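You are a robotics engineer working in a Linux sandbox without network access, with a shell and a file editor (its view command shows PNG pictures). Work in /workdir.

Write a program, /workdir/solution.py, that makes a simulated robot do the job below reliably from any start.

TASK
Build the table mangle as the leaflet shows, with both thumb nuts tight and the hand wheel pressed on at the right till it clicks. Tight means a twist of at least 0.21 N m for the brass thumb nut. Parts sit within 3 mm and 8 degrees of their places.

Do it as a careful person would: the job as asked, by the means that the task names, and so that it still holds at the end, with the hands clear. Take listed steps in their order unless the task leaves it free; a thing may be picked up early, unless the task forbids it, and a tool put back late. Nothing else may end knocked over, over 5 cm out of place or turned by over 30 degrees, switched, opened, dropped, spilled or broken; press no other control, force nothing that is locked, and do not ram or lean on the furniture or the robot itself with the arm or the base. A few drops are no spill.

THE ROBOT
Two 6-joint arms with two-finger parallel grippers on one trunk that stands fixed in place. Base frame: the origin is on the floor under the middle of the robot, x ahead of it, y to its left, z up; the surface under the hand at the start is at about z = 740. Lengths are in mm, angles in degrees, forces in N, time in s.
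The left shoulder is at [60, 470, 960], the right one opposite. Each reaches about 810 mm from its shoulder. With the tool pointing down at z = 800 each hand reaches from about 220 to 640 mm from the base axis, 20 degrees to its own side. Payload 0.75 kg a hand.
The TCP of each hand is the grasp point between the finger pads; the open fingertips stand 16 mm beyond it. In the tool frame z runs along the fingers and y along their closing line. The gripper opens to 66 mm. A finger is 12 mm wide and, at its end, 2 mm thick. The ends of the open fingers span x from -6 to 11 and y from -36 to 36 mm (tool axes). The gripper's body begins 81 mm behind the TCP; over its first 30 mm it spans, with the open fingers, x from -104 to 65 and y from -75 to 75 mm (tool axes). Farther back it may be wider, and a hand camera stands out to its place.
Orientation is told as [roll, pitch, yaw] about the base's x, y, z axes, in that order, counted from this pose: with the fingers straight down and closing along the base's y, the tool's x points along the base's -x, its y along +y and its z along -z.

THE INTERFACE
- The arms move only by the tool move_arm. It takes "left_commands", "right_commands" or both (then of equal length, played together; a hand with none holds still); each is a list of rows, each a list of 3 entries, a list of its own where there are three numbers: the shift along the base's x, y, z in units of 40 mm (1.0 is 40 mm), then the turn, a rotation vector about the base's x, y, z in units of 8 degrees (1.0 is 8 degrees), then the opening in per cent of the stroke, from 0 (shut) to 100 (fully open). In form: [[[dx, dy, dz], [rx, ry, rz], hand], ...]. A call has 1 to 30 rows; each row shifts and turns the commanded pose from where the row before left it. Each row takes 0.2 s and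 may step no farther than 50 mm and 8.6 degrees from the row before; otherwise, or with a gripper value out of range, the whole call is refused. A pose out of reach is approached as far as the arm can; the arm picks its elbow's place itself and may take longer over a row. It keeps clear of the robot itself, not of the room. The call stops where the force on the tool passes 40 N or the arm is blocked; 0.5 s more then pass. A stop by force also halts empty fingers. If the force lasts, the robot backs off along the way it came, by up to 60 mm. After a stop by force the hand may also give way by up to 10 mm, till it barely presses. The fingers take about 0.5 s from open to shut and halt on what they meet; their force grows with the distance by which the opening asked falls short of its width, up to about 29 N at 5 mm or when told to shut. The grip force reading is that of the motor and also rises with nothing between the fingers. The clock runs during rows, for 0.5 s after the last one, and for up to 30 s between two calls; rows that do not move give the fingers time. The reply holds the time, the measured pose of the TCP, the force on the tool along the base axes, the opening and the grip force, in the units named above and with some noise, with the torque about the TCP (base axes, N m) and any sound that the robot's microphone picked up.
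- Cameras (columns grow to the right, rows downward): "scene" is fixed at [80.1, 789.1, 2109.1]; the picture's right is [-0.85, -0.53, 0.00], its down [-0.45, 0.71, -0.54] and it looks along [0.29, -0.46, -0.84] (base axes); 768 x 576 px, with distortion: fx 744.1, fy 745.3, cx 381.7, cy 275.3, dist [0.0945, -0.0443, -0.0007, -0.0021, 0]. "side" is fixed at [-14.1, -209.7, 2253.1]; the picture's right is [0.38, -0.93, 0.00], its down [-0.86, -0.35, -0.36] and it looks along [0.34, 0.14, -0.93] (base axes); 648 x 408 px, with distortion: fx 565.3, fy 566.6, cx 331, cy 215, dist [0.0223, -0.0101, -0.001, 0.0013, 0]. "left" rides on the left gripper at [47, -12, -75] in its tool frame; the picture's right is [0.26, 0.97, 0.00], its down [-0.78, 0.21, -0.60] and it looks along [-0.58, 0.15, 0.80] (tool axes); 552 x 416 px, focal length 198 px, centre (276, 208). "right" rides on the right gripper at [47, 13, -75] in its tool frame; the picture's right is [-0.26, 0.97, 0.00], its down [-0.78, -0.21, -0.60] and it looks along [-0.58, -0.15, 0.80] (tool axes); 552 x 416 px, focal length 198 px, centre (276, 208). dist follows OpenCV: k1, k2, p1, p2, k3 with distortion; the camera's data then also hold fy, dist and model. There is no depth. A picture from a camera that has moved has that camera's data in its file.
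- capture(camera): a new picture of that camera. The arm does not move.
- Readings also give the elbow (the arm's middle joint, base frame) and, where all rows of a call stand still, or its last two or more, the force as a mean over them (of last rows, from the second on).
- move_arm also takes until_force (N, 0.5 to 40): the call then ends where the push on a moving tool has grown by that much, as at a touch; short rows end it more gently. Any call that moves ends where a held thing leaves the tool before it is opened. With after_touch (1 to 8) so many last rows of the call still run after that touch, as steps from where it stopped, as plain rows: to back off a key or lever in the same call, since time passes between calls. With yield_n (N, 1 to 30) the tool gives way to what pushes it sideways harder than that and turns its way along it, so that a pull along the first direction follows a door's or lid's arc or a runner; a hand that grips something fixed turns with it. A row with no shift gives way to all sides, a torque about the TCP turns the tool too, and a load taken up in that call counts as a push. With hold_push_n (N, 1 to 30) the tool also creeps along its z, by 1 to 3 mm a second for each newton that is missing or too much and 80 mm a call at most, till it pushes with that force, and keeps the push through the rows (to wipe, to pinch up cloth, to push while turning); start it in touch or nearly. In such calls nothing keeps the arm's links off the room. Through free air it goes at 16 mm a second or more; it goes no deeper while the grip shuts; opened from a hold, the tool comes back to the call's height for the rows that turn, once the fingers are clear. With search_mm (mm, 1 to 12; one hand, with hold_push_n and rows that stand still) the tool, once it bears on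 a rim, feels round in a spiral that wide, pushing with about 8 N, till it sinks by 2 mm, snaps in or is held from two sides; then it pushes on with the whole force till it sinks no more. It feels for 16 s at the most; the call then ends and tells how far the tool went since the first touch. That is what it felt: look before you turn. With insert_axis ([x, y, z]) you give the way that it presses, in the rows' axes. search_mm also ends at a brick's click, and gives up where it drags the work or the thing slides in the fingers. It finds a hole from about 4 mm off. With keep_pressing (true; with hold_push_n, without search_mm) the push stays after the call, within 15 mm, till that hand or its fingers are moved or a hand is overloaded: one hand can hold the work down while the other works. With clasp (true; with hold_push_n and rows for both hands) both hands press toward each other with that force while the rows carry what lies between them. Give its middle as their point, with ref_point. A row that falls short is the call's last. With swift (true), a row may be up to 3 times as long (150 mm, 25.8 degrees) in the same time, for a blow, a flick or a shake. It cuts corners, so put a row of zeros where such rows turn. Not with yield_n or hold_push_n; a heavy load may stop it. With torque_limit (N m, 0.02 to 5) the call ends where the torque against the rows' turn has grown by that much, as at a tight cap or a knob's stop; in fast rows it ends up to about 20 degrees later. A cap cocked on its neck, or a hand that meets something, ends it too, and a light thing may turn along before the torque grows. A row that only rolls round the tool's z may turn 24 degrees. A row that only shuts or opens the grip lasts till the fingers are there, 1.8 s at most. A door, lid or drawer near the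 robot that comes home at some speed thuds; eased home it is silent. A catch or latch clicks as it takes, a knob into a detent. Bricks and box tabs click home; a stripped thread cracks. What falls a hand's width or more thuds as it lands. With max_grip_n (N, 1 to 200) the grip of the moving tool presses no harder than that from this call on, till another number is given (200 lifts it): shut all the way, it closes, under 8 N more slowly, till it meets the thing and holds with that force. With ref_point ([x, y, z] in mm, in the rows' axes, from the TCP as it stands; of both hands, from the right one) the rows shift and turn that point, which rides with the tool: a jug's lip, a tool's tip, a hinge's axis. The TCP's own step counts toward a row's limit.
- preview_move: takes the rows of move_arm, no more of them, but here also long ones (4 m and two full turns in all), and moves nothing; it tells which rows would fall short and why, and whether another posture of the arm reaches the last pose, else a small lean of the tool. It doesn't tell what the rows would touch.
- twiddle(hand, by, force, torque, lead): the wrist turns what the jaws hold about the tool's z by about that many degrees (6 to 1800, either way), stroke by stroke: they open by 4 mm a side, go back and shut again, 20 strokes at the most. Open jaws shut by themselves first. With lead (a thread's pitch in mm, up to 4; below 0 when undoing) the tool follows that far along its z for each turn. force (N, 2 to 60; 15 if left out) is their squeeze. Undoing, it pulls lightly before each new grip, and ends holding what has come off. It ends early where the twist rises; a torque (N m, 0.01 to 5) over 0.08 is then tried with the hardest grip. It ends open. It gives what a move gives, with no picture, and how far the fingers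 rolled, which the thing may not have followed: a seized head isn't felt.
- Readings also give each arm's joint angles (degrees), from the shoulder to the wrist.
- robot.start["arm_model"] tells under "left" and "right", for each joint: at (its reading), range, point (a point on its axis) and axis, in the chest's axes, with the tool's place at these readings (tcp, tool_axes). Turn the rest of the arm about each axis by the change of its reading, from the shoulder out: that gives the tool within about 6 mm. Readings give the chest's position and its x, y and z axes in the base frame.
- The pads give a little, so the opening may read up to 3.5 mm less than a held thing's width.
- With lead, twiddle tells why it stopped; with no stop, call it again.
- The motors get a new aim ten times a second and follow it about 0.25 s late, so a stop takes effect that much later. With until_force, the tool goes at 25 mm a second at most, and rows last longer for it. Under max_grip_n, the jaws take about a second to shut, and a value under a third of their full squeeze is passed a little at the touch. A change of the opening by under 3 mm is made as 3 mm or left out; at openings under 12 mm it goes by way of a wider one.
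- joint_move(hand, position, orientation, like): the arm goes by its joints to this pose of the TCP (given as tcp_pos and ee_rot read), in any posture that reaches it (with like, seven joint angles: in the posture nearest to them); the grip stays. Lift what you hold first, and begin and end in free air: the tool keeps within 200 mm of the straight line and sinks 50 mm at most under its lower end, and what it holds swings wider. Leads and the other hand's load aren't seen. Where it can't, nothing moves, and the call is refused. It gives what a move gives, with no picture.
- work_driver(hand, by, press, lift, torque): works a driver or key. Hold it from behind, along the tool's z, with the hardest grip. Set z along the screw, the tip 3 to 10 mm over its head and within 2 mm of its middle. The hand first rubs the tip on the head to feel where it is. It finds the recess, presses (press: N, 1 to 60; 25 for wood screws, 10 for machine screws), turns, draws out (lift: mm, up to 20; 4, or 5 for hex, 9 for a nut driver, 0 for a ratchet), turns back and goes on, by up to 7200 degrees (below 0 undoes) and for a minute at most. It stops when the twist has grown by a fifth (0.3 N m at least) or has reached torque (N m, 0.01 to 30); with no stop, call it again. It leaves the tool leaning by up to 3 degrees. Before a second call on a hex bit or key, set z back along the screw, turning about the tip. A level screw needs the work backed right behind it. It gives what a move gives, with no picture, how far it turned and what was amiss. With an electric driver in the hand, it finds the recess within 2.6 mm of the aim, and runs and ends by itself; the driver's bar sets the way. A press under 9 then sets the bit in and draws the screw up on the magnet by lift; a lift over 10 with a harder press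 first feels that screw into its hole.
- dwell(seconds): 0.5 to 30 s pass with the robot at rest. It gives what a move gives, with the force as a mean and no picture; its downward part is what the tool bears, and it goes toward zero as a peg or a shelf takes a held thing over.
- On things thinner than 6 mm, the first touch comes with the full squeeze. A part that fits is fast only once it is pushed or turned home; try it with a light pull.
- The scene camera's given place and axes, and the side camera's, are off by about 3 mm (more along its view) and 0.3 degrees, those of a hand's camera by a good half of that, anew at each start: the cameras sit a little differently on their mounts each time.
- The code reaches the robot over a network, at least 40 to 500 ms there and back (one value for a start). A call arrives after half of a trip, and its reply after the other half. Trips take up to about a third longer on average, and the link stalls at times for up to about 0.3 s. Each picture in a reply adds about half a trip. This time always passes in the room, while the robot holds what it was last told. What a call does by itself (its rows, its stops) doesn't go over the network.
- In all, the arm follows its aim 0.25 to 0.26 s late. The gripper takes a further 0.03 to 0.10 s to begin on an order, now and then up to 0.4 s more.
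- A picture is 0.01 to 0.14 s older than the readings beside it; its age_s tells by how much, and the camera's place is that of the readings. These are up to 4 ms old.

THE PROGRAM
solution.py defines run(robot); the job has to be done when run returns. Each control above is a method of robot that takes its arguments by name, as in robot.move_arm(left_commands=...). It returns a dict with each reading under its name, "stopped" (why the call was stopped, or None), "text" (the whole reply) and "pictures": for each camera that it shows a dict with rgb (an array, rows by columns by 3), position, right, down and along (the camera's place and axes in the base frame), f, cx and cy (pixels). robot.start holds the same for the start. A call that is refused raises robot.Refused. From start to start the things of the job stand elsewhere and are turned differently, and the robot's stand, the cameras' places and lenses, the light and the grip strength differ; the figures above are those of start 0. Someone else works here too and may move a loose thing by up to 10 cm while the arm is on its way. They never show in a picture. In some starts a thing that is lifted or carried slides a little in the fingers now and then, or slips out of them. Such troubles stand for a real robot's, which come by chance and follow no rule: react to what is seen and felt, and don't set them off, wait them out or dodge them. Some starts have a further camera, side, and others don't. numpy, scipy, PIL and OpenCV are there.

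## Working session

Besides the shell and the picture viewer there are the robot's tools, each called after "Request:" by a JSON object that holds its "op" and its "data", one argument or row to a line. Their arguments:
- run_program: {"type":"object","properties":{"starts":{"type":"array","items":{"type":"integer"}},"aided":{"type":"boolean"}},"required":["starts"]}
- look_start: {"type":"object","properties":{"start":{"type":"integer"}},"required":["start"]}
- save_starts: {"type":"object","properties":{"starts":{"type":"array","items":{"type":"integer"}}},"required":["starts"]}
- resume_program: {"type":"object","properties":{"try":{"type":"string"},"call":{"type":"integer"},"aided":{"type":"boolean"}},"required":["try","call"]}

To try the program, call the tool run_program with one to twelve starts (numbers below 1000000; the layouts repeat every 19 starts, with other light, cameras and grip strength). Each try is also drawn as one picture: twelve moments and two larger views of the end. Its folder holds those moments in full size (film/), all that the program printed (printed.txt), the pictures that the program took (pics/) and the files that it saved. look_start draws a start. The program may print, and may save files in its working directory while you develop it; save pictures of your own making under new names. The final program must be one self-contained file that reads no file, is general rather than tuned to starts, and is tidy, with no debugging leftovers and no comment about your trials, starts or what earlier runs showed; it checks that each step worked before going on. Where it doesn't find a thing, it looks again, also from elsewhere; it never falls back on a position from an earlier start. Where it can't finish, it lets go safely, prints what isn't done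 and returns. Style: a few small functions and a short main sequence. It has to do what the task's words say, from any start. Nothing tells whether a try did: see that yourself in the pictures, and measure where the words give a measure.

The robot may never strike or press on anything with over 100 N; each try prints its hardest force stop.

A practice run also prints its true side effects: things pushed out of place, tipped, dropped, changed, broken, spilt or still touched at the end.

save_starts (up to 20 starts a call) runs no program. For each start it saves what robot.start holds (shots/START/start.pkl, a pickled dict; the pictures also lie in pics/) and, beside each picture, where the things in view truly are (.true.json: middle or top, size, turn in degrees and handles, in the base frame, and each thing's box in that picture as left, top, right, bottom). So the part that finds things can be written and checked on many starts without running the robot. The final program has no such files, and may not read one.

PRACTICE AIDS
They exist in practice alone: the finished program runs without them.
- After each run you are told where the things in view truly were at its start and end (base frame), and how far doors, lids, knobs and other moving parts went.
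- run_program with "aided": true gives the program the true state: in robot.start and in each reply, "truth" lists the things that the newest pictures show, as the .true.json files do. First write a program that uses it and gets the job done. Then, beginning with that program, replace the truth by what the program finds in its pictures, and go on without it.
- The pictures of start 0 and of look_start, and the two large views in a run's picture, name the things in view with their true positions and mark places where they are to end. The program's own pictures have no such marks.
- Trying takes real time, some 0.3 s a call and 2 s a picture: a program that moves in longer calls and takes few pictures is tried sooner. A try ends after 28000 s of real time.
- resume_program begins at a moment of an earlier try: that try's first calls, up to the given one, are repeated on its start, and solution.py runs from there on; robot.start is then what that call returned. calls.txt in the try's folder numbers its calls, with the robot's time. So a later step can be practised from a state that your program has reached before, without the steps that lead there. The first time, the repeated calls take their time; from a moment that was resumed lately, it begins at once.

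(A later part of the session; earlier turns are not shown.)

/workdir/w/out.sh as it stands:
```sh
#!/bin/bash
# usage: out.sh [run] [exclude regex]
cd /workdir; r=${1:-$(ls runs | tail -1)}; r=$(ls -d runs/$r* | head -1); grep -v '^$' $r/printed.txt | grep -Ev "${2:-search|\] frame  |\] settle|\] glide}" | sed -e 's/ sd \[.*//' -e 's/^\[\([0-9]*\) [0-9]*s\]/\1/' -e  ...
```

Request:
{"op": "run_program", "data": {
  "starts": [44,53,38,40,42,43,50,52]
}}

```text
start 44: the program ran to its end; ended at 57 s after 37 calls; force stops 0; side effects: none; picture: runs/045_start44/film.png
truly, at the start (base frame, mm): drip pan middle [436.0, -271.0, 752.0], turned -80.0 degrees; wooden bearing middle [406.0, 271.0, 753.0], turned -59.0 degrees; pressure block middle [461.0, 168.0, 754.0], turned -83.0 degrees; rubber buffer middle [506.0, -192.0, 752.0], turned -88.0 degrees; wooden bearing middle [389.0, 177.0, 753.0], turned -110.0 degrees; pressure block middle [381.0, 58.0, 754.0], turned -102.0 degrees; rubber buffer middle [475.0, -32.0, 752.0], turned -126.0 degrees; grey roller middle [775.0, 299.0, 768.0], turned -152.0 degrees; cream roller middle [694.0, 271.0, 768.0], turned 28.0 degrees; top bar middle [524.0, 339.0, 753.0], turned -117.0 degrees; feed board middle [372.0, 459.0, 746.0], turned -93.0 degrees; brass thumb nut middle [596.0, -118.0, 748.0], turned -79.0 degrees; brass thumb nut middle [426.0, -145.0, 748.0], turned -70.0 degrees; hand wheel middle [598.0, -295.0, 757.0], turned -108.0 degrees
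truly, at the end (base frame, mm): drip pan middle [436.0, -271.0, 752.0], turned -80.0 degrees; wooden bearing middle [406.0, 271.0, 753.0], turned -59.0 degrees; pressure block middle [461.0, 168.0, 754.0], turned -83.0 degrees; rubber buffer middle [506.0, -192.0, 752.0], turned -88.0 degrees; wooden bearing middle [389.0, 177.0, 753.0], turned -110.0 degrees; pressure block middle [381.0, 58.0, 754.0], turned -102.0 degrees; rubber buffer middle [475.0, -32.0, 752.0], turned -126.0 degrees; grey roller middle [775.0, 299.0, 768.0], turned -152.0 degrees; cream roller middle [694.0, 271.0, 768.0], turned 28.0 degrees; top bar middle [524.0, 339.0, 753.0], turned -117.0 degrees; feed board middle [372.0, 459.0, 746.0], turned -93.0 degrees; brass thumb nut middle [596.0, -118.0, 748.0], turned -79.0 degrees; brass thumb nut middle [426.0, -145.0, 748.0], turned -70.0 degrees; hand wheel middle [598.0, -295.0, 757.0], turned -108.0 degrees

start 53: the program ran to its end; ended at 67 s after 41 calls; force stops 0; side effects: none; picture: runs/045_start53/film.png
truly, at the start (base frame, mm): drip pan middle [441.0, -281.0, 752.0], turned -91.0 degrees; wooden bearing middle [436.0, 258.0, 753.0], turned -52.0 degrees; pressure block middle [427.0, 69.0, 754.0], turned -103.0 degrees; rubber buffer middle [459.0, -102.0, 752.0], turned -95.0 degrees; wooden bearing middle [525.0, 191.0, 753.0], turned -79.0 degrees; pressure block middle [521.0, 107.0, 754.0], turned -63.0 degrees; rubber buffer middle [412.0, -63.0, 752.0], turned -97.0 degrees; grey roller middle [740.0, 360.0, 768.0], turned 150.0 degrees; cream roller middle [673.0, 414.0, 768.0], turned -30.0 degrees; top bar middle [535.0, 432.0, 753.0], turned -94.0 degrees; feed board middle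 [425.0, 422.0, 746.0], turned -86.0 degrees; brass thumb nut middle [574.0, -213.0, 748.0], turned -80.0 degrees; brass thumb nut middle [509.0, -148.0, 748.0], turned -73.0 degrees; hand wheel middle [700.0, -268.0, 757.0], turned -126.0 degrees
truly, at the end (base frame, mm): drip pan middle [441.0, -281.0, 752.0], turned -91.0 degrees; wooden bearing middle [436.0, 258.0, 753.0], turned -52.0 degrees; pressure block middle [427.0, 69.0, 754.0], turned -103.0 degrees; rubber buffer middle [459.0, -102.0, 752.0], turned -95.0 degrees; wooden bearing middle [525.0, 191.0, 753.0], turned -79.0 degrees; pressure block middle [521.0, 107.0, 754.0], turned -63.0 degrees; grey roller middle [740.0, 360.0, 768.0], turned 150.0 degrees; cream roller middle [673.0, 414.0, 768.0], turned -30.0 degrees; top bar middle [535.0, 432.0, 753.0], turned -94.0 degrees; feed board middle [425.0, 422.0, 746.0], turned -86.0 degrees; brass thumb nut middle [574.0, -213.0, 748.0], turned -80.0 degrees; brass thumb nut middle [509.0, -148.0, 748.0], turned -73.0 degrees; hand wheel middle [700.0, -268.0, 757.0], turned -126.0 degrees

start 38: the program ran to its end; ended at 62 s after 40 calls; force stops 0; side effects: none; picture: runs/045_start38/film.png
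truly, at the start (base frame, mm): drip pan middle [410.0, -278.0, 752.0], turned -63.0 degrees; wooden bearing middle [466.0, 154.0, 753.0], turned -93.0 degrees; pressure block middle [441.0, 81.0, 754.0], turned -85.0 degrees; rubber buffer middle [371.0, -65.0, 752.0], turned -70.0 degrees; wooden bearing middle [387.0, 205.0, 753.0], turned -94.0 degrees; pressure block middle [516.0, -77.0, 754.0], turned -74.0 degrees; rubber buffer middle [448.0, 4.0, 752.0], turned -72.0 degrees; grey roller middle [734.0, 416.0, 768.0], turned 153.0 degrees; cream roller middle [665.0, 467.0, 768.0], turned -27.0 degrees; top bar middle [518.0, 349.0, 753.0], turned -110.0 degrees; feed board middle [396.0, 445.0, 746.0], turned -82.0 degrees; brass thumb nut middle [638.0, -91.0, 748.0], turned -86.0 degrees; brass thumb nut middle [575.0, -332.0, 748.0], turned -111.0 degrees; hand wheel middle [596.0, -219.0, 757.0], turned -101.0 degrees
truly, at the end (base frame, mm): drip pan middle [410.0, -278.0, 752.0], turned -63.0 degrees; wooden bearing middle [466.0, 154.0, 753.0], turned -93.0 degrees; pressure block middle [441.0, 81.0, 754.0], turned -85.0 degrees; rubber buffer middle [371.0, -65.0, 752.0], turned -70.0 degrees; wooden bearing middle [387.0, 205.0, 753.0], turned -94.0 degrees; pressure block middle [516.0, -77.0, 754.0], turned -74.0 degrees; rubber buffer middle [448.0, 4.0, 752.0], turned -72.0 degrees; grey roller middle [734.0, 416.0, 768.0], turned 153.0 degrees; cream roller middle [665.0, 467.0, 768.0], turned -27.0 degrees; top bar middle [518.0, 349.0, 753.0], turned -110.0 degrees; feed board middle [396.0, 445.0, 746.0], turned -82.0 degrees; brass thumb nut middle [638.0, -91.0, 748.0], turned -86.0 degrees; brass thumb nut middle [575.0, -332.0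, 748.0], turned -111.0 degrees; hand wheel middle [596.0, -219.0, 757.0], turned -101.0 degrees

start 40: the program ran to its end; ended at 70 s after 41 calls; force stops 0; side effects: none; picture: runs/045_start40/film.png
truly, at the start (base frame, mm): drip pan middle [432.0, -233.0, 752.0], turned -96.0 degrees; wooden bearing middle [454.0, 224.0, 753.0], turned -104.0 degrees; pressure block middle [362.0, 75.0, 754.0], turned -111.0 degrees; rubber buffer middle [465.0, -19.0, 752.0], turned -100.0 degrees; wooden bearing middle [424.0, 84.0, 753.0], turned -110.0 degrees; pressure block middle [376.0, 20.0, 754.0], turned -120.0 degrees; rubber buffer middle [407.0, -96.0, 752.0], turned -81.0 degrees; grey roller middle [688.0, 433.0, 768.0], turned 163.0 degrees; cream roller middle [612.0, 472.0, 768.0], turned -17.0 degrees; top bar middle [505.0, 404.0, 753.0], turned -85.0 degrees; feed board middle [386.0, 424.0, 746.0], turned -99.0 degrees; brass thumb nut middle [539.0, -129.0, 748.0], turned -105.0 degrees; brass thumb nut middle [543.0, -191.0, 748.0], turned -85.0 degrees; hand wheel middle [631.0, -172.0, 757.0], turned -84.0 degrees
truly, at the end (base frame, mm): drip pan middle [432.0, -233.0, 752.0], turned -96.0 degrees; wooden bearing middle [454.0, 224.0, 753.0], turned -104.0 degrees; pressure block middle [362.0, 75.0, 754.0], turned -111.0 degrees; rubber buffer middle [465.0, -19.0, 752.0], turned -100.0 degrees; wooden bearing middle [424.0, 84.0, 753.0], turned -110.0 degrees; pressure block middle [376.0, 20.0, 754.0], turned -120.0 degrees; rubber buffer middle [407.0, -96.0, 752.0], turned -81.0 degrees; grey roller middle [688.0, 433.0, 768.0], turned 163.0 degrees; cream roller middle [612.0, 472.0, 768.0], turned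 -17.0 degrees; top bar middle [505.0, 404.0, 753.0], turned -85.0 degrees; feed board middle [386.0, 424.0, 746.0], turned -99.0 degrees; brass thumb nut middle [539.0, -129.0, 748.0], turned -105.0 degrees; brass thumb nut middle [543.0, -191.0, 748.0], turned -85.0 degrees; hand wheel middle [631.0, -172.0, 757.0], turned -84.0 degrees

start 42: the program ran to its end; ended at 52 s after 36 calls; force stops 0; side effects: none; picture: runs/045_start42/film.png
truly, at the start (base frame, mm): drip pan middle [398.0, -208.0, 752.0], turned -68.0 degrees; wooden bearing middle [470.0, 173.0, 753.0], turned -77.0 degrees; pressure block middle [450.0, 71.0, 754.0], turned -95.0 degrees; rubber buffer middle [392.0, -90.0, 752.0], turned -101.0 degrees; wooden bearing middle [369.0, 100.0, 753.0], turned -67.0 degrees; pressure block middle [474.0, -30.0, 754.0], turned -93.0 degrees; rubber buffer middle [362.0, 10.0, 752.0], turned -76.0 degrees; grey roller middle [727.0, 426.0, 768.0], turned 174.0 degrees; cream roller middle [644.0, 449.0, 768.0], turned -6.0 degrees; top bar middle [476.0, 366.0, 753.0], turned -86.0 degrees; feed board middle [374.0, 428.0, 746.0], turned -93.0 degrees; brass thumb nut middle [602.0, -138.0, 748.0], turned -111.0 degrees; brass thumb nut middle [496.0, -183.0, 748.0], turned -74.0 degrees; hand wheel middle [631.0, -303.0, 757.0], turned -63.0 degrees
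truly, at the end (base frame, mm): drip pan middle [398.0, -208.0, 752.0], turned -68.0 degrees; wooden bearing middle [470.0, 173.0, 753.0], turned -77.0 degrees; pressure block middle [450.0, 71.0, 754.0], turned -95.0 degrees; rubber buffer middle [392.0, -90.0, 752.0], turned -101.0 degrees; wooden bearing middle [369.0, 100.0, 753.0], turned -67.0 degrees; pressure block middle [474.0, -30.0, 754.0], turned -93.0 degrees; rubber buffer middle [362.0, 10.0, 752.0], turned -76.0 degrees; grey roller middle [727.0, 426.0, 768.0], turned 174.0 degrees; cream roller middle [644.0, 449.0, 768.0], turned -6.0 degrees; top bar middle [476.0, 366.0, 753.0], turned -86.0 degrees; feed board middle [374.0, 428.0, 746.0], turned -93.0 degrees; brass thumb nut middle [602.0, -138.0, 748.0], turned -111.0 degrees; brass thumb nut middle [496.0, -183.0, 748.0], turned -74.0 degrees; hand wheel middle [631.0, -303.0, 757.0], turned -63.0 degrees

start 43: the program ran to its end; ended at 60 s after 40 calls; force stops 0; side effects: none; picture: runs/045_start43/film.png
truly, at the start (base frame, mm): drip pan middle [433.0, -281.0, 752.0], turned -87.0 degrees; wooden bearing middle [531.0, 242.0, 753.0], turned -123.0 degrees; pressure block middle [485.0, 90.0, 754.0], turned -110.0 degrees; rubber buffer middle [511.0, 14.0, 752.0], turned -110.0 degrees; wooden bearing middle [469.0, 179.0, 753.0], turned -59.0 degrees; pressure block middle [433.0, -43.0, 754.0], turned -124.0 degrees; rubber buffer middle [425.0, 28.0, 752.0], turned -103.0 degrees; grey roller middle [706.0, 375.0, 768.0], turned -172.0 degrees; cream roller middle [620.0, 378.0, 768.0], turned 8.0 degrees; top bar middle [526.0, 425.0, 753.0], turned -85.0 degrees; feed board middle [420.0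, 422.0, 746.0], turned -92.0 degrees; brass thumb nut middle [555.0, -201.0, 748.0], turned -106.0 degrees; brass thumb nut middle [588.0, -280.0, 748.0], turned -86.0 degrees; hand wheel middle [665.0, -178.0, 757.0], turned -66.0 degrees
truly, at the end (base frame, mm): drip pan middle [433.0, -281.0, 752.0], turned -87.0 degrees; wooden bearing middle [531.0, 242.0, 753.0], turned -123.0 degrees; pressure block middle [485.0, 90.0, 754.0], turned -110.0 degrees; rubber buffer middle [511.0, 14.0, 752.0], turned -110.0 degrees; wooden bearing middle [469.0, 179.0, 753.0], turned -59.0 degrees; pressure block middle [433.0, -43.0, 754.0], turned -124.0 degrees; rubber buffer middle [425.0, 28.0, 752.0], turned -103.0 degrees; grey roller middle [706.0, 375.0, 768.0], turned -172.0 degrees; cream roller middle [620.0, 378.0, 768.0], turned 8.0 degrees; top bar middle [526.0, 425.0, 753.0], turned -85.0 degrees; feed board middle [420.0, 422.0, 746.0], turned -92.0 degrees; brass thumb nut middle [555.0, -201.0, 748.0], turned -106.0 degrees; brass thumb nut middle [588.0, -280.0, 748.0], turned -86.0 degrees; hand wheel middle [665.0, -178.0, 757.0], turned -66.0 degrees

start 50: the program ran to its end; ended at 62 s after 40 calls; force stops 0; side effects: none; picture: runs/045_start50/film.png
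truly, at the start (base frame, mm): drip pan middle [417.0, -242.0, 752.0], turned -66.0 degrees; wooden bearing middle [462.0, 223.0, 753.0], turned -94.0 degrees; pressure block middle [395.0, 102.0, 754.0], turned -76.0 degrees; rubber buffer middle [393.0, -29.0, 752.0], turned -75.0 degrees; wooden bearing middle [455.0, 130.0, 753.0], turned -99.0 degrees; pressure block middle [449.0, 44.0, 754.0], turned -96.0 degrees; rubber buffer middle [457.0, -117.0, 752.0], turned -69.0 degrees; grey roller middle [710.0, 393.0, 768.0], turned 146.0 degrees; cream roller middle [647.0, 452.0, 768.0], turned -34.0 degrees; top bar middle [496.0, 404.0, 753.0], turned -108.0 degrees; feed board middle [375.0, 391.0, 746.0], turned -96.0 degrees; brass thumb nut middle [560.0, -215.0, 748.0], turned -123.0 degrees; brass thumb nut middle [530.0, -332.0, 748.0], turned -91.0 degrees; hand wheel middle [657.0, -188.0, 757.0], turned -86.0 degrees
truly, at the end (base frame, mm): drip pan middle [417.0, -242.0, 752.0], turned -66.0 degrees; wooden bearing middle [462.0, 223.0, 753.0], turned -94.0 degrees; pressure block middle [395.0, 102.0, 754.0], turned -76.0 degrees; rubber buffer middle [393.0, -29.0, 752.0], turned -75.0 degrees; wooden bearing middle [455.0, 130.0, 753.0], turned -99.0 degrees; pressure block middle [449.0, 44.0, 754.0], turned -96.0 degrees; rubber buffer middle [457.0, -117.0, 752.0], turned -69.0 degrees; grey roller middle [710.0, 393.0, 768.0], turned 146.0 degrees; cream roller middle [647.0, 452.0, 768.0], turned -34.0 degrees; top bar middle [496.0, 404.0, 753.0], turned -108.0 degrees; feed board middle [375.0, 391.0, 746.0], turned -96.0 degrees; brass thumb nut middle [560.0, -215.0, 748.0], turned -123.0 degrees; brass thumb nut middle [530.0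, -332.0, 748.0], turned -91.0 degrees; hand wheel middle [657.0, -188.0, 757.0], turned -86.0 degrees

start 52: the program ran to its end; ended at 57 s after 36 calls; force stops 0; side effects: none; picture: runs/045_start52/film.png
truly, at the start (base frame, mm): drip pan middle [435.0, -274.0, 752.0], turned -82.0 degrees; wooden bearing middle [378.0, 265.0, 753.0], turned -115.0 degrees; pressure block middle [375.0, 80.0, 754.0], turned -64.0 degrees; rubber buffer middle [377.0, 29.0, 752.0], turned -62.0 degrees; wooden bearing middle [450.0, 195.0, 753.0], turned -61.0 degrees; pressure block middle [434.0, 85.0, 754.0], turned -81.0 degrees; rubber buffer middle [578.0, -101.0, 752.0], turned -56.0 degrees; grey roller middle [759.0, 393.0, 768.0], turned 170.0 degrees; cream roller middle [678.0, 422.0, 768.0], turned -10.0 degrees; top bar middle [535.0, 453.0, 753.0], turned -74.0 degrees; feed board middle [406.0, 472.0, 746.0], turned -86.0 degrees; brass thumb nut middle [516.0, -100.0, 748.0], turned -112.0 degrees; brass thumb nut middle [512.0, -204.0, 748.0], turned -85.0 degrees; hand wheel middle [618.0, -285.0, 757.0], turned -85.0 degrees
truly, at the end (base frame, mm): drip pan middle [435.0, -274.0, 752.0], turned -82.0 degrees; wooden bearing middle [378.0, 265.0, 753.0], turned -115.0 degrees; pressure block middle [375.0, 80.0, 754.0], turned -64.0 degrees; rubber buffer middle [377.0, 29.0, 752.0], turned -62.0 degrees; wooden bearing middle [450.0, 195.0, 753.0], turned -61.0 degrees; pressure block middle [434.0, 85.0, 754.0], turned -81.0 degrees; rubber buffer middle [578.0, -101.0, 752.0], turned -56.0 degrees; grey roller middle [759.0, 393.0, 768.0], turned 170.0 degrees; cream roller middle [678.0, 422.0, 768.0], turned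 -10.0 degrees; top bar middle [535.0, 453.0, 753.0], turned -74.0 degrees; feed board middle [406.0, 472.0, 746.0], turned -86.0 degrees; brass thumb nut middle [516.0, -100.0, 748.0], turned -112.0 degrees; brass thumb nut middle [512.0, -204.0, 748.0], turned -85.0 degrees; hand wheel middle [618.0, -285.0, 757.0], turned -85.0 degrees
```

```bash
cd /workdir; python w/sum.py 045 | cut -c1-400; w/out.sh 045_start44 'zzzz' 200 | tail -30; wc -l src/*.py
```

```text
045_start38 L0 
   !Traceback (most recent call last):
   
   !<run_path>.NoWay: no place for the right camera to look from
   
   !cpu 15 calls 40
045_start40 L2 
   !Traceback (most recent call last):
   
   !<run_path>.NoWay: no place for the right camera to look from
   
   !cpu 16 calls 41
045_start42 L4 
   !Traceback (most recent call last):
   
   !<run_path>.NoWay: no place for the right camera to look from
   
   !cpu 13 calls 36
045_start43 L5 
   !Traceback (most recent call last):
   
   !<run_path>.NoWay: no place for the right camera to look from
   
   !cpu 14 calls 40
045_start44 L6 
   !Traceback (most recent call last):
   
   !<run_path>.NoWay: no place for the right camera to look from
   
   !cpu 15 calls 37
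045_start50 L12 
   !Traceback (most recent call last):
   
   !<run_path>.NoWay: no place for the right camera to look from
   
   !cpu 16 calls 40
045_start52 L14 
   !Traceback (most recent call last):
   
   !<run_path>.NoWay: no place for the right camera to look from
   
   !cpu 16 calls 36
045_start53 L15 
   !Traceback (most recent call last):
   
   !<run_path>.NoWay: no place for the right camera to look from
   
   !cpu 15 calls 41
4 sight left 0.77 3 1
7 sight left 0.78 2 2
12 sight left 0.84 2 3
16 sight left 0.78 2 4
23 sight left 0.76 2 5
26 sight left 0.76 2 6
29 sight left 0.79 2 7
32 sight left 0.76 2 8
35 sight left 0.8 2 9
Traceback (most recent call last):
 File "solution.py", line 1966, in run
 try: body(R)
 ~~~~^^^
 File "solution.py", line 2011, in job
 c,k0=begin(robot,RESUME); FIX(c)
 ~~~~~^^^^^^^^^^^^^^
 File "solution.py", line 2006, in begin
 c=Cell(robot); c.find_frame(); say('frame',xyz(c.frame.pose),len(c.sightings),[a.errors for a in c.arms.values()]); del SHEET[:]
 ~~~~~~~~~~~~^^
 File "solution.py", line 1146, in find_frame
 self.survey_frame(right)
 ~~~~~~~~~~~~~~~~~^^^^^^^
 File "solution.py", line 1115, in survey_frame
 self.sight_frame(self.go_look(arm, points, (130 + 1.5 * margin, 270 + margin), sameness, margin, [self.frame]))
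 ~~~~~~~~~~~~^^^^^^^^^^^^^^^^^^^^^^^^^^^^^^^^^^^^^^^^^^^^^^^^^^^^^^^^^^^^^^^^^^^^^^^^^^^^^^^^^
 File "solution.py", line 1038, in go_look
 raise NoWay(f'no place for the {arm.hand} camera to look from')
<run_path>.NoWay: no place for the right camera to look from
cpu 15 calls 37
   76 src/a_geo.py
   70 src/b_kin.py
  121 src/c_shape.py
   63 src/d_models.py
  274 src/e_vision.py
  165 src/f_arm.py
  125 src/g_parts.py
  238 src/h_cell.py
  191 src/i_plan.py
  103 src/j_find.py
  290 src/k_hand.py
   80 src/l_fasten.py
   63 src/l_rest.py
   55 src/m_job.py
 1914 total
```

```bash
cd /workdir; cat src/j_find.py
```

```text
# ---------------------------------------------------------------- finding the parts

ROUGHLY_LYING, LYING = np.array([5, 5, 1.5, 0.4, 0.4, 8]), np.array([2.5, 2.5, 1.5, 0.4, 0.4, 4])


def fit_lying(part, pose, views, others, doubt):
    """Fits a part that lies on the table, also turned in the ways that look much alike."""
    body = Body(part.shape, pose)
    fit = best_fit(body, views, others, doubt, shift(*body.middle()))
    if len(part.look_alikes) > 1:
        bodies = [Body(part.shape, fit.pose @ T) for T in part.look_alikes]
        body = max(bodies, key=lambda body: sum(evidence(body, view, others) for view in views))
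        fit = Fit(body, views, others, ROUGHLY_LYING, shift(*body.middle()), (3, 3, 2, 2))
    return fit


def overlaps(body, others):
    twins = [other for other in others if other.shape is body.shape]
    return (gaps(body.shape, body.pose[None], others)[0] < -3
            or any(norm(twin.middle() - body.middle()) < 18 for twin in twins))


def search(cell, part, views, rest, places):
    """Fits of the part, lying so, at those of the places where the views show its colour best; with merits, best first."""
    others, fits = cell.things() + [Body(LEAFLET_ZONE, cell.frame.pose)], []
    found = [(colour, pose, view) for view in views for colour, pose in spot(view, part.shape, rest, places, others)]
    found.sort(key=lambda item: -item[0])
    yaws = (0, 90, 180, 270) if rest[2, 2] < 0.99 else (0, 90) if part.shape in (BEARING, BLOCK) else (0,)
    for colour, pose, view in found[:6]:
        if colour > found[0][0] - 0.25 and all(norm(pose[:3, 3] - fit.pose[:3, 3]) > 6 for _, fit in fits):
            near = [v for v in views if v is view or v.shows(carry(pose, part.shape.skin(10)), others).mean() > 0.6]
            for yaw in yaws:
                fit = fit_lying(part, pose @ inv(rest) @ turn(Z, yaw) @ rest, near, cell.things(), ROUGHLY_LYING)
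                fits.append(((fit.score + 0.3 * colour) / part.clearness, fit))
    fits = sorted([(merit, fit) for merit, fit in fits if not overlaps(fit.body, cell.things())], key=lambda pair: -pair[0])
    cell.note('search', part, fits)
    return fits


def table_places(cell, part):
    step = max(3, part.shape.radius / 14)
    x, y = np.meshgrid(np.arange(-270, 300, step), np.arange(-640, 640, step))
    return carry(cell.table.pose, np.dstack([x, y, 0 * x]))


def arm_for(cell, y):
    """The arm that is nearer to y, with the other one out of its way."""
    arm = cell.arms['left' if y > 30 else 'right']
    cell.park(cell.other(arm))
    return arm


def rest_under(cell, roller):
    """The pose of the rest, which holds both rollers side by side."""
    axis, middle = roller.pose[:3, 1], roller.pose[:3, 3]
    pose = shift(*middle[:2], cell.table.pose[2, 3]) @ turn(Z, np.degrees(np.arctan2(-axis[0], axis[1])))
    return pose @ shift(-42.2 * np.sign(pose[0, 0]))


def find_parts(cell):
    """Takes stock of the table; looks again from elsewhere for what is missing."""
    views = []
    for tour in ((-250, -50, 150, 400), (480, 280, 0, -170), (-320, -100, 100, 340)):
        views += [cell.overview(arm_for(cell, y), y) for y in tour]
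        for part in [part for part in cell.parts if part.pose is None]:
            fits = search(cell, part, views, part.rests[0], table_places(cell, part))
            if fits and fits[0][0] > 0.68:
                part.pose = fits[0][1].pose
                if part.shape is GREY_ROLLER:
                    cell.rest.pose = cell.rest_home = rest_under(cell, part)
        if all(part.pose is not None for part in cell.parts):
            cell.unseen = [Body(LEAFLET_ZONE, cell.frame.pose)]
            return
    raise Trouble('not found: ' + ', '.join(part.name for part in cell.parts if part.pose is None))


def inspect(cell, part, guess):
    """Looks from near by whether the part lies about where the guess does, in any way; if so, takes that for its pose."""
    arm, points = arm_for(cell, guess.middle()[1]), carry(guess.pose, part.shape.skin(10))
    views = [cell.go_look(arm, points, part.shape.radius + np.array([110, 190]), steepest=a, flattest=b)
             for a, b in ((85, 55), (45, 25))]
    places = table_places(cell, part)
    places = places[None, norm((places - guess.middle())[..., :2], axis=2) < 15 + part.shape.radius]
    fits = [fit for rest in part.rests for _, fit in search(cell, part, views, rest, places)]
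    best = max(fits, key=lambda fit: fit.score + 0.01 * fit.pose[2, 2], default=None)
    if best and best.score > 0.5 * part.clearness:
        part.pose = best.pose


def find_again(cell, part):
    """Looks for a part that has gone, first around where it was last seen."""
    views, tried = [], []
    for offset in (0, -90, 90, -200, 200, -400, 400):
        y = int(np.clip(part.last_seen[1] + offset, -330, 480))
        views.append(cell.overview(arm_for(cell, y), y))
        for merit, fit in search(cell, part, views[-2:], part.rests[0], table_places(cell, part)):
            if merit > max(0.7 - 0.07 * len(views), 0.45) and all(norm(fit.body.middle() - place) > 20 for place in tried):
                tried.append(fit.body.middle())
                with contextlib.suppress(NoWay):
                    inspect(cell, part, fit.body)
                if part.pose is not None:
                    return
    raise Trouble(f'the {part.name} was not found')
```

```bash
cd /workdir; cat src/h_cell.py; cat src/f_arm.py
```

```text
# ---------------------------------------------------------------- the work cell

PARKED = np.array([0, -10, 75, 0, 100, 0.0])
ERROR_DOUBT = np.array([1.3, 0.7, 0.7, 3.5, 1.8, 4, 1.2, 1.2, 2.2, 0.15, 0.15, 0.15, 2.2, 2.2, 1.5])
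SIGHT_DOUBT, GUESS_DOUBT = np.repeat([0.5, 0.15], 3), np.repeat([18, 4], 3)


class Cell:
    """Both arms and what is known of the things around them."""

    def __init__(self, robot):
        self.robot, self.random = robot, np.random.default_rng(0)
        self.arms = {hand: Arm(robot, hand) for hand in SIDE}
        self.frame, self.table, self.leaflet, self.rest = Body(FRAME), Body(TABLE), Body(LEAFLET), Body(REST)
        self.parts, self.sightings, self.unseen, self.rest_home = make_parts(), [], [], None

    def note(self, *_):
        pass

    def other(self, arm):
        return self.arms['left' if arm.hand == 'right' else 'right']

    def holder(self, part):
        return next((arm for arm in self.arms.values() if arm.load is part), None)

    def things(self, *without):
        """The bodies on the table whose place is known."""
        for arm in self.arms.values():
            if arm.load:
                arm.load.pose = arm.tool() @ arm.load.in_tool
        bodies = [self.frame, self.leaflet, self.rest, *self.parts]
        return [body for body in bodies if body.pose is not None and body not in without]

    def screens(self, arm, *without):
        """The bodies that may hide something from the arm's camera."""
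        return self.things(*without) + self.other(arm).bodies()

    def room(self, arm, q, width=None, far=25, with_other=True):
        """Least distance of the arm and its load from all else, for each row of joint angles."""
        pieces = arm.pieces(q, arm.width if width is None else width)
        fixed = self.things(arm.load) + [self.table, PLATFORM] + self.unseen
        others = self.other(arm).bodies() if with_other else []
        least = [gaps(shape, poses, fixed, spacing, far) for shape, poses, spacing in pieces]
        least += [gaps(shape, poses, others, 25, far + 15) - 15 for shape, poses, _ in pieces]
        if arm.load:
            carried = arm.tool(q) @ arm.load.in_tool
            least.append(gaps(arm.load.shape, carried, fixed + others, 5, far))
            least.append(gaps(arm.load.shape, inv(pieces[1][1]) @ carried, [Body(FORE_LINK, np.eye(4))], 12, far))
        return np.min(least, axis=0)

    def is_free(self, arm, a, b, margin):
        """Whether the arm keeps its distance on the straight way between two rows of joint angles."""
        q = fill_in([a, *stages(a, b)], 14)
        if b[1] < a[1] - 1 and arm.strain(q).max() > max(MOST_STRAIN, arm.strain(a) + 0.03):
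            return False
        need = min(margin, self.room(arm, q[[0, -1]], far=margin + 3).min() - 2)
        return all((self.room(arm, q[k::4], far=margin + 1) > need).all() for k in range(min(4, len(q))))

    def way_out(self, arm, q, margin):
        """Joint angles at which the arm has more room, the tool having gone straight there from q."""
        tool, start = arm.tool(q), self.room(arm, q[None], far=margin)[0]
        if start >= margin:
            return q
        usual = np.array([[0, 0, 1], -tool[:3, 2]])
        directions = unit(np.vstack([usual, usual.mean(0) + 0.5 * self.random.normal(size=(30, 3))]))
        tools = np.tile(tool, (len(directions), 17, 1, 1))
        tools[..., :3, 3] += directions[:, None] * np.arange(0, 170, 10)[:, None]
        ways = arm.joints(tools, q[4])
        room = self.room(arm, np.nan_to_num(ways).reshape(-1, 6), far=margin).reshape(len(ways), -1)
        fine = (room > start - 1) & (leeway(ways) > min(leeway(q) - 1, 2))
        merit = room - np.cumsum(np.where(fine, 0.1 + 1 / np.maximum(room, 1), np.inf), axis=1)
        return ways[np.unravel_index(merit.argmax(), merit.shape)]

    def corners(self, arm, start, goal, margin):
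        """The corners of a free way between two rows of joint angles."""
        outs, ins = [start], [goal]
        if self.is_free(arm, start, goal, margin):
            return ins
        for k in range(60):
            for known, end in ((outs, start), (ins, goal)):
                q = self.raised(end, k)
                if self.room(arm, q[None], far=margin)[0] >= margin and self.is_free(arm, end, q, margin):
                    known.append(q)
                    if self.is_free(arm, outs[-1], ins[-1], margin):
                        return outs[1:][-1:] + ins[1:][-1:] + [goal]
        raise NoWay(f'no free way for the {arm.hand} arm')

    def travel(self, arm, goal, margin=20):
        """Takes the arm to the joint angles: straight out of a tight place, and straight into one."""
        if np.isnan(goal).any():
            raise NoWay(f'the {arm.hand} arm cannot reach that far')
        arm.drift = np.eye(4)
        start, end = (self.way_out(arm, q, margin + 2) for q in (arm.q, goal))
        corners = self.corners(arm, start, end, margin)
        if abs(start - arm.q).max() > 0.1:
            arm.glide(arm.tool(start), 14)
        for a, b in itertools.pairwise([start, *corners]):
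            for q in stages(a, b):
                arm.swing(q)
        if abs(end - goal).max() > 0.1:
            arm.glide(arm.tool(goal), 14)

    def raised(self, q, k):
        """Joint angles above and behind q; farther off and more random as k grows."""
        lift = 6 + 3 * min(k, 8)
        q = q + [0, -lift, 0.3 * lift, 0, 0, 0] + self.random.normal(size=6) * min(max(k - 2, 0), 15)
        q[4] = np.clip(q[4], -95, 115) if abs(q[4]) > 12 else np.copysign(12, q[4])
        return np.clip(q, [-100, -55, 20, -165, -95, -165], [100, 68, 150, 165, 115, 165])

    def park(self, arm):
        if abs(arm.q - PARKED).max() > 8:
            self.travel(arm, PARKED)

    def viewpoints(self, arm, target, distances, count=1500, steepest=85, flattest=25):
        """Joint angles at which the camera looks at the target point from about those distances."""
        u = self.random.uniform
        aim = turn(Z, u(0, 360, count)) @ turn(Y, 90 + u(flattest, steepest, count))
        aim[:, :3, 3] = target - aim[:, :3, 2] * u(*distances, (count, 1))
        cameras = aim @ turn(Z, u(0, 360, count)) @ turn(X, u(-25, -5, count))
        q = arm.joints(cameras @ inv(arm.camera_in_tool()), 1)
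        return q[leeway(q) > 4]

    def go_look(self, arm, points, distances, cost=None, margin=25, without=(), **limits):
        """Moves the camera to where it sees most of the points, and takes a picture."""
        q = self.viewpoints(arm, points.mean(0), distances, **limits)
        costs = cost(q) if cost else norm((q - arm.q) * [1.5, 1.5, 1, 0.7, 0.7, 0.5], axis=1) / 400
        order = np.argsort(costs)[:120]
        order = order[self.room(arm, q[order], far=margin + 1) > margin][:25]
        if not len(order):
            raise NoWay(f'no place for the {arm.hand} camera to look from')
        screens = self.screens(arm, *without)
        best = min(order, key=lambda i: costs[i] - Camera(arm, arm.tool(q[i])).shows(points, screens).mean())
        self.travel(arm, q[best], min(margin, 15 + margin / 2))
        return self.look(arm)

    def look(self, arm, picture=None):
        view = View(arm, picture or self.robot.capture(camera=arm.hand)['pictures'][arm.hand])
        tone = view.balance(shift(590, 0, 740) if self.table.pose is None else self.table.pose, arm.table_tone)
        arm.table_tone = tone
        return view

    def register(self, view, doubt=2 * SIGHT_DOUBT, reaches=(3, 2, 2)):
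        """Corrects the view's pose by the frame's edges in it."""
        screens = self.screens(self.arms[view.hand], self.frame)
        fit = Fit(self.frame, [view], screens, doubt, view.pose, reaches)
        view.pose = self.frame.pose @ inv(fit.pose) @ view.pose
        return fit

    def calibrate(self):
        """Finds the arms' errors and the frame's pose that best explain all sightings of the frame."""
        def misses(x):
            frame = shift(*x[:3]) @ turn(Z, x[3])
            errors = dict(zip(self.arms, x[4:].reshape(2, -1)))
            out = [root @ step_between(np.eye(4), seen @ inv(frame) @ view.pose_with(errors[view.hand]))
                   for view, seen, root in self.sightings]
            return np.concatenate([*out, [x[2] - 740], x[4:] / np.tile(ERROR_DOUBT, 2)])

        pose = self.frame.pose
        x = np.r_[pose[:3, 3], step_between(np.eye(4), pose)[5], np.ravel([a.errors for a in self.arms.values()])]
        for loss in ('linear', 'soft_l1'):
            x = least_squares(misses, x, loss=loss, f_scale=2, max_nfev=5, x_scale='jac').x
        self.frame.pose = shift(*x[:3]) @ turn(Z, x[3])
        self.table.pose = self.frame.pose
        for arm, errors in zip(self.arms.values(), x[4:].reshape(2, -1)):
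            arm.errors = errors

    def sight_frame(self, view):
        """Adds a picture of the frame to the calibration, if two fits from different guesses agree."""
        guess, fits = view.pose, []
        for k in range(10):
            view.pose = fits[-1][2] if k % 2 else guess
            view.pose = cover(self.frame, view, GUESS_DOUBT * (1 + k / 8), self.random)
            fit = self.register(view, GUESS_DOUBT, (8, 6, 4, 3, 3, 2, 2))
            fits = sorted([*fits, (fit.score, k, view.pose, fit)])
            if k and fits[-2][0] > 0.52 and norm(step_between(fits[-1][2], fits[-2][2]) / SIGHT_DOUBT) < 2:
                _, _, view.pose, fit = fits[-1]
                root = np.linalg.cholesky(inv(inv(fit.weight) + np.diag(SIGHT_DOUBT ** 2))).T
                self.sightings.append((view, inv(view.pose) @ self.frame.pose, root))
                self.calibrate()
                break
        self.note('sight', view.hand, round(fits[-1][0], 2), len(fits), len(self.sightings))

    def spot_frame(self, views):
        """First guess of the frame's pose: where its shape covers the most green."""
        places = np.array(list(itertools.product(range(450, 760, 10), range(-150, 300, 10), [740])))
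        points = FRAME.skin(25)
        ring = carry(shift(-10), box(-90, 90, -155, 155, 0, 0))
        ring = np.vstack([np.linspace(ring[a], ring[b], 12) for a, b in ((0, 2), (2, 6), (6, 4), (4, 0))])
        green = sum(sign * sample(view.share('green'), view.pixels(places[:, None] + cloud)).mean(1)
                    for view in views for sign, cloud in ((1, points), (-1, ring)))
        self.frame.pose = self.table.pose = shift(*places[green.argmax()])
        return green.max() / len(views)

    def survey_frame(self, arm):
        """Looks at the frame in postures that differ as much as they can; from afar till the arm's errors are known."""
        points, been = carry(self.frame.pose, FRAME.skin(25)), [arm.q]

        def sameness(q):
            spread = norm((q[:, None] - np.array(been)) * [2, 1.5, 1, 0.8, 1, 0.5], axis=2)
            return -np.minimum(spread.min(1), 110) / 150 + spread[:, -1] / 800

        for _ in range(16):
            known = sum(view.hand == arm.hand for view, _, _ in self.sightings)
            if known > 8:
                return
            margin = max(35, 80 - 13 * known)
            self.sight_frame(self.go_look(arm, points, (130 + 1.5 * margin, 270 + margin), sameness, margin, [self.frame]))
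            been.append(arm.q)
        raise Trouble(f'the {arm.hand} camera does not show the frame clearly')

    def overview(self, arm, y):
        """A picture of the table around y, from high above its near edge."""
        points = np.array(list(itertools.product(range(380, 760, 60), range(y - 150, y + 151, 50), [760])))

        def slant(q):
            eye = (arm.tool(q) @ arm.camera_in_tool())[:, :3, 3]
            return norm(eye[:, :2] - [420, y], axis=1) / 600 + norm(q - arm.q, axis=1) / 1200
        return self.go_look(arm, points, (370, 450), slant, flattest=50)

    def find_frame(self):
        """Finds the frame and learns from it how far the arms' readings are off."""
        self.table.pose = shift(590, 0, 740)
        self.unseen = [Body(Shape(any=[box(330, 900, -600, 700, 700, 950), box(720, 999, -600, 700, 700, 1050)]), np.eye(4))]
        left, right = self.arms.values()
        self.park(right)
        views = []
        for y in (100, 0, 200, 300):
            views.append(self.overview(left, y))
            self.spot_frame(views)
            self.sight_frame(views[-1])
            if self.sightings:
                break
        else:
            raise Trouble('the frame was not found')
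        self.unseen = [Body(shape, self.frame.pose) for shape in (Shape(any=[box(-260, 300, -600, 600, 0, 50)]), LEAFLET_ZONE)]
        self.survey_frame(left)
        self.park(left)
        self.survey_frame(right)
# ---------------------------------------------------------------- moving one arm

STROKE = 66.0
ROW_GRAIN = np.repeat([0.1, 0.01], 3)  # to which the robot rounds a row's shift and turn
ARM_WEIGHTS = np.array([9.5, 6.9, 3.7])  # N, lumped at the elbow, the wrist and the TCP
SOFTNESS = np.array([0, 0.171, 0.14, 0.53, 0.4, 0])  # degrees that each joint sags under 1 N m
GIVE = np.array([0.8, 0.27, 0.3, 1.2, 0.37, 0])  # the same for what the hand pushes against
FRICTION, FRICTION_GROWTH = np.array([0.07, 0.29, 0.45, 0.19, 0.2, 0.14]), np.array([0, 0.082, 0, 0, 0, 0])
MOST_STRAIN = 11.2  # N m; near this torque the shoulder rises slowly, beyond it not at all
MOST_WAIST_TORQUE = 7.7
ROUGH, FINE = np.array([4, 4, 6, 2, 2, 2]), np.array([1.5, 1.5, 2, 1.5, 1.5, 1.5])


class Stopped(Trouble):
    """The robot ended a move early."""


class Arm:
    """One arm. Poses are true ones; joint angles are as the arm reads them.

    A joint sags under its load, and only moves once its aim is far enough ahead to overcome
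    its friction; so all aims lead by that much."""

    def __init__(self, robot, hand):
        self.robot, self.hand = robot, hand
        self.errors, self.drift, self.opening, self.load, self.heard = np.zeros(15), np.eye(4), 100, None, ''
        self.read(robot.start)
        self.aim, self.aim_known, self.heading = forward(hand, self.q), False, np.zeros(6)
        picture = robot.start['pictures'][hand]
        self.focal, self.centre = picture['f'], np.array([picture['cx'], picture['cy']])
        self.mount = inv(forward(hand, self.q)) @ camera_pose(picture)
        self.table_tone = None

    def read(self, reply):
        q = np.delete(reply[self.hand + '_joint angles'], 2)
        J, miss = jacobian(self.hand, q)[:3], reply[self.hand + '_tcp_pos'] - forward(self.hand, q)[:3, 3]
        self.q = q + J.T @ np.linalg.solve(J @ J.T + 12 * np.eye(3), miss)
        self.width, self.reply = reply[self.hand + '_grip_width'], reply
        self.heard += str(reply.get('heard', ''))
        self.force, self.torque = (np.array(reply[self.hand + name]) for name in ('_ft_force', '_wrist_torque'))

    def base(self):
        return self.drift @ shift(*self.errors[12:])

    def tool(self, q=None):
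        return self.base() @ forward(self.hand, (self.q if q is None else q) + self.errors[:6])

    def joints(self, tool, bend=None):
        bend = self.q[4] if bend is None else bend
        return inverse(self.hand, inv(self.base()) @ tool, bend) - self.errors[:6]

    def camera_in_tool(self):
        return self.mount @ pose_of(self.errors[6:12])

    def pieces(self, q, width):
        """Shapes of the arm, with their poses at joint angles q and the spacing to test them at."""
        upper, fore, _, tool = (self.base() @ link for link in links(self.hand, q + self.errors[:6]))
        return [(UPPER_LINK, upper, 25), (FORE_LINK, fore, 12), *hand_pieces(self.hand, tool, width)]

    def bodies(self):
        return [Body(shape, pose) for shape, pose, _ in self.pieces(self.q, self.width)]

    def torques(self, q, load=None):
        """What each joint has to bear against gravity."""
        load = load or self.load
        nudged = links(self.hand, np.asarray(q)[..., None, :] + 0.01 * np.eye(7, 6))[1:]
        energy = np.stack([link[..., 2, 3] for link in nudged], -1) @ (ARM_WEIGHTS + [0, 0, load.weight if load else 0])
        return np.degrees(energy[..., :6] - energy[..., 6:]) / 10

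    def strain(self, q, load=None):
        return -self.torques(q, load)[..., 1]

    def aims(self, q, heading):
        """Joint aims that leave the arm at q, each joint having last moved the way of its heading."""
        torques = self.torques(q)
        return q + SOFTNESS * torques + heading * (FRICTION + FRICTION_GROWTH * abs(torques))

    def take_in(self, reply):
        self.read(reply)
        if reply['stopped'] or 'out of reach' in reply['text']:
            self.aim, self.aim_known, self.heading = forward(self.hand, self.q), False, np.zeros(6)
        if reply['stopped']:
            raise Stopped(f'the {self.hand} arm was {reply["stopped"]}')

    def send(self, aims, lengths, fingers=None, **options):
        """Sets the fingers, if asked, and plays rows that lead through the poses; each takes at least its length in rows."""
        rows = []
        if fingers is not None:
            self.opening = float(np.clip(100 * fingers / STROKE, 0, 100))
            rows.append([[0, 0, 0], [0, 0, 0], self.opening])
        for aim, length in zip(aims, lengths):
            step = step_between(self.aim, aim)
            for left in range(int(max(norm(step[:3]) / 48, norm(step[3:]) / 8.3, length)) + 1, 0, -1):
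                step = np.round(step_between(self.aim, aim) / left / ROW_GRAIN) * ROW_GRAIN
                rows.append([(step[:3] / 40).tolist(), (step[3:] / 8).tolist(), self.opening])
                self.aim = stepped(self.aim, step)
        for i in range(0, len(rows), 30):
            self.take_in(self.robot.move_arm(**{self.hand + '_commands': rows[i:i + 30]}, **options))

    def set_fingers(self, width, **options):
        self.send([self.aim], [0], width, **options)

    def drive(self, path, pace=0, push=np.zeros(3), **options):
        """Goes through the joint angles of the path; each takes one row, or pace rows if that is more.

        The joints lead by as much more as they give way when the hand exerts the force push."""
        path = np.array(path)
        if np.isnan(path).any() or abs(np.diff([self.q, *path], axis=0)).max() > 45:
            raise Trouble(f'the {self.hand} arm cannot go that way')
        if not self.aim_known:
            self.joint_move(self.q)
        steps, headings = np.diff([self.q, *path], axis=0), []
        for step in steps:
            self.heading = np.where(abs(step) > 0.04 / len(path), np.sign(step), self.heading * 0.5 ** (1 / len(path)))
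            headings.append(self.heading)
        rising_rate = np.maximum(2.2 * (MOST_STRAIN + 0.3 - self.strain(path)), 0.3)
        lead = GIVE * np.degrees(push @ jacobian(self.hand, path[-1])[:3]) / 1000
        self.send(forward(self.hand, self.aims(path, np.array(headings)) + lead),
                  np.maximum(-steps[:, 1] / rising_rate, pace - 1), **options)

    def joint_move(self, q):
        """Returns whether the robot took the move."""
        heading = np.clip(q - self.q, -1, 1)
        aim = self.aims(q, heading)
        tool = forward(self.hand, aim)
        angles = Rotation.from_matrix((tool @ turn(Y, 180))[:3, :3]).as_euler('xyz', degrees=True)
        try:
            reply = self.robot.joint_move(hand=self.hand, position=tool[:3, 3].tolist(),
                                          orientation=angles.tolist(), like=np.insert(aim, 2, 0).tolist())
        except self.robot.Refused:
            return False
        self.aim, self.aim_known, self.heading = tool, True, heading
        self.take_in(reply)
        return True

    def swing(self, q):
        """Goes straight through joint space to joint angles nearby; by rows where the shoulder needs time."""
        heavy = q[1] < self.q[1] - 2 and self.strain([self.q, q]).max() > 9.8
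        if heavy or not self.joint_move(q):
            self.drive(fill_in([self.q, q], 30)[1:])
        if abs(q - self.q).max() > 20:
            raise Trouble(f'the {self.hand} arm did not get where it was sent')

    def glide(self, goal, spacing=8, **options):
        """Goes straight to the tool pose, by about spacing mm a row."""
        start, step = self.tool(), step_between(self.tool(), goal)
        count = int(max(norm(step[:3]), 2 * norm(step[3:])) / spacing) + 1
        self.drive(self.joints(np.array([stepped(start, step * (k + 1) / count) for k in range(count)])), **options)

    def settle(self, goal, within=FINE, tries=6, point=np.eye(4)):
        """Corrects until the pose point, which rides with the tool, is where the goal puts it.

        Returns the step that is left."""
        for k in range(tries + 1):
            here = self.tool() @ point
            miss = step_between(here, goal @ point)
            if norm(miss / within) < 1 or k == tries:
                return miss
            J = step_between(here, self.tool(self.q + 0.01 * np.eye(6)) @ point).T / 0.01 / within[:, None]
            damping = np.diag([1, 3, 1, 1, 1, 1]) * 0.06 / within[3] ** 2
            self.drive([self.q + np.linalg.solve(J.T @ J + damping, J.T @ (miss / within))])


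def hand_pieces(hand, tool, width):
    return [(PALM[hand], tool, 9), *[(FINGER, pose, 4) for pose in finger_poses(tool, width)]]
```

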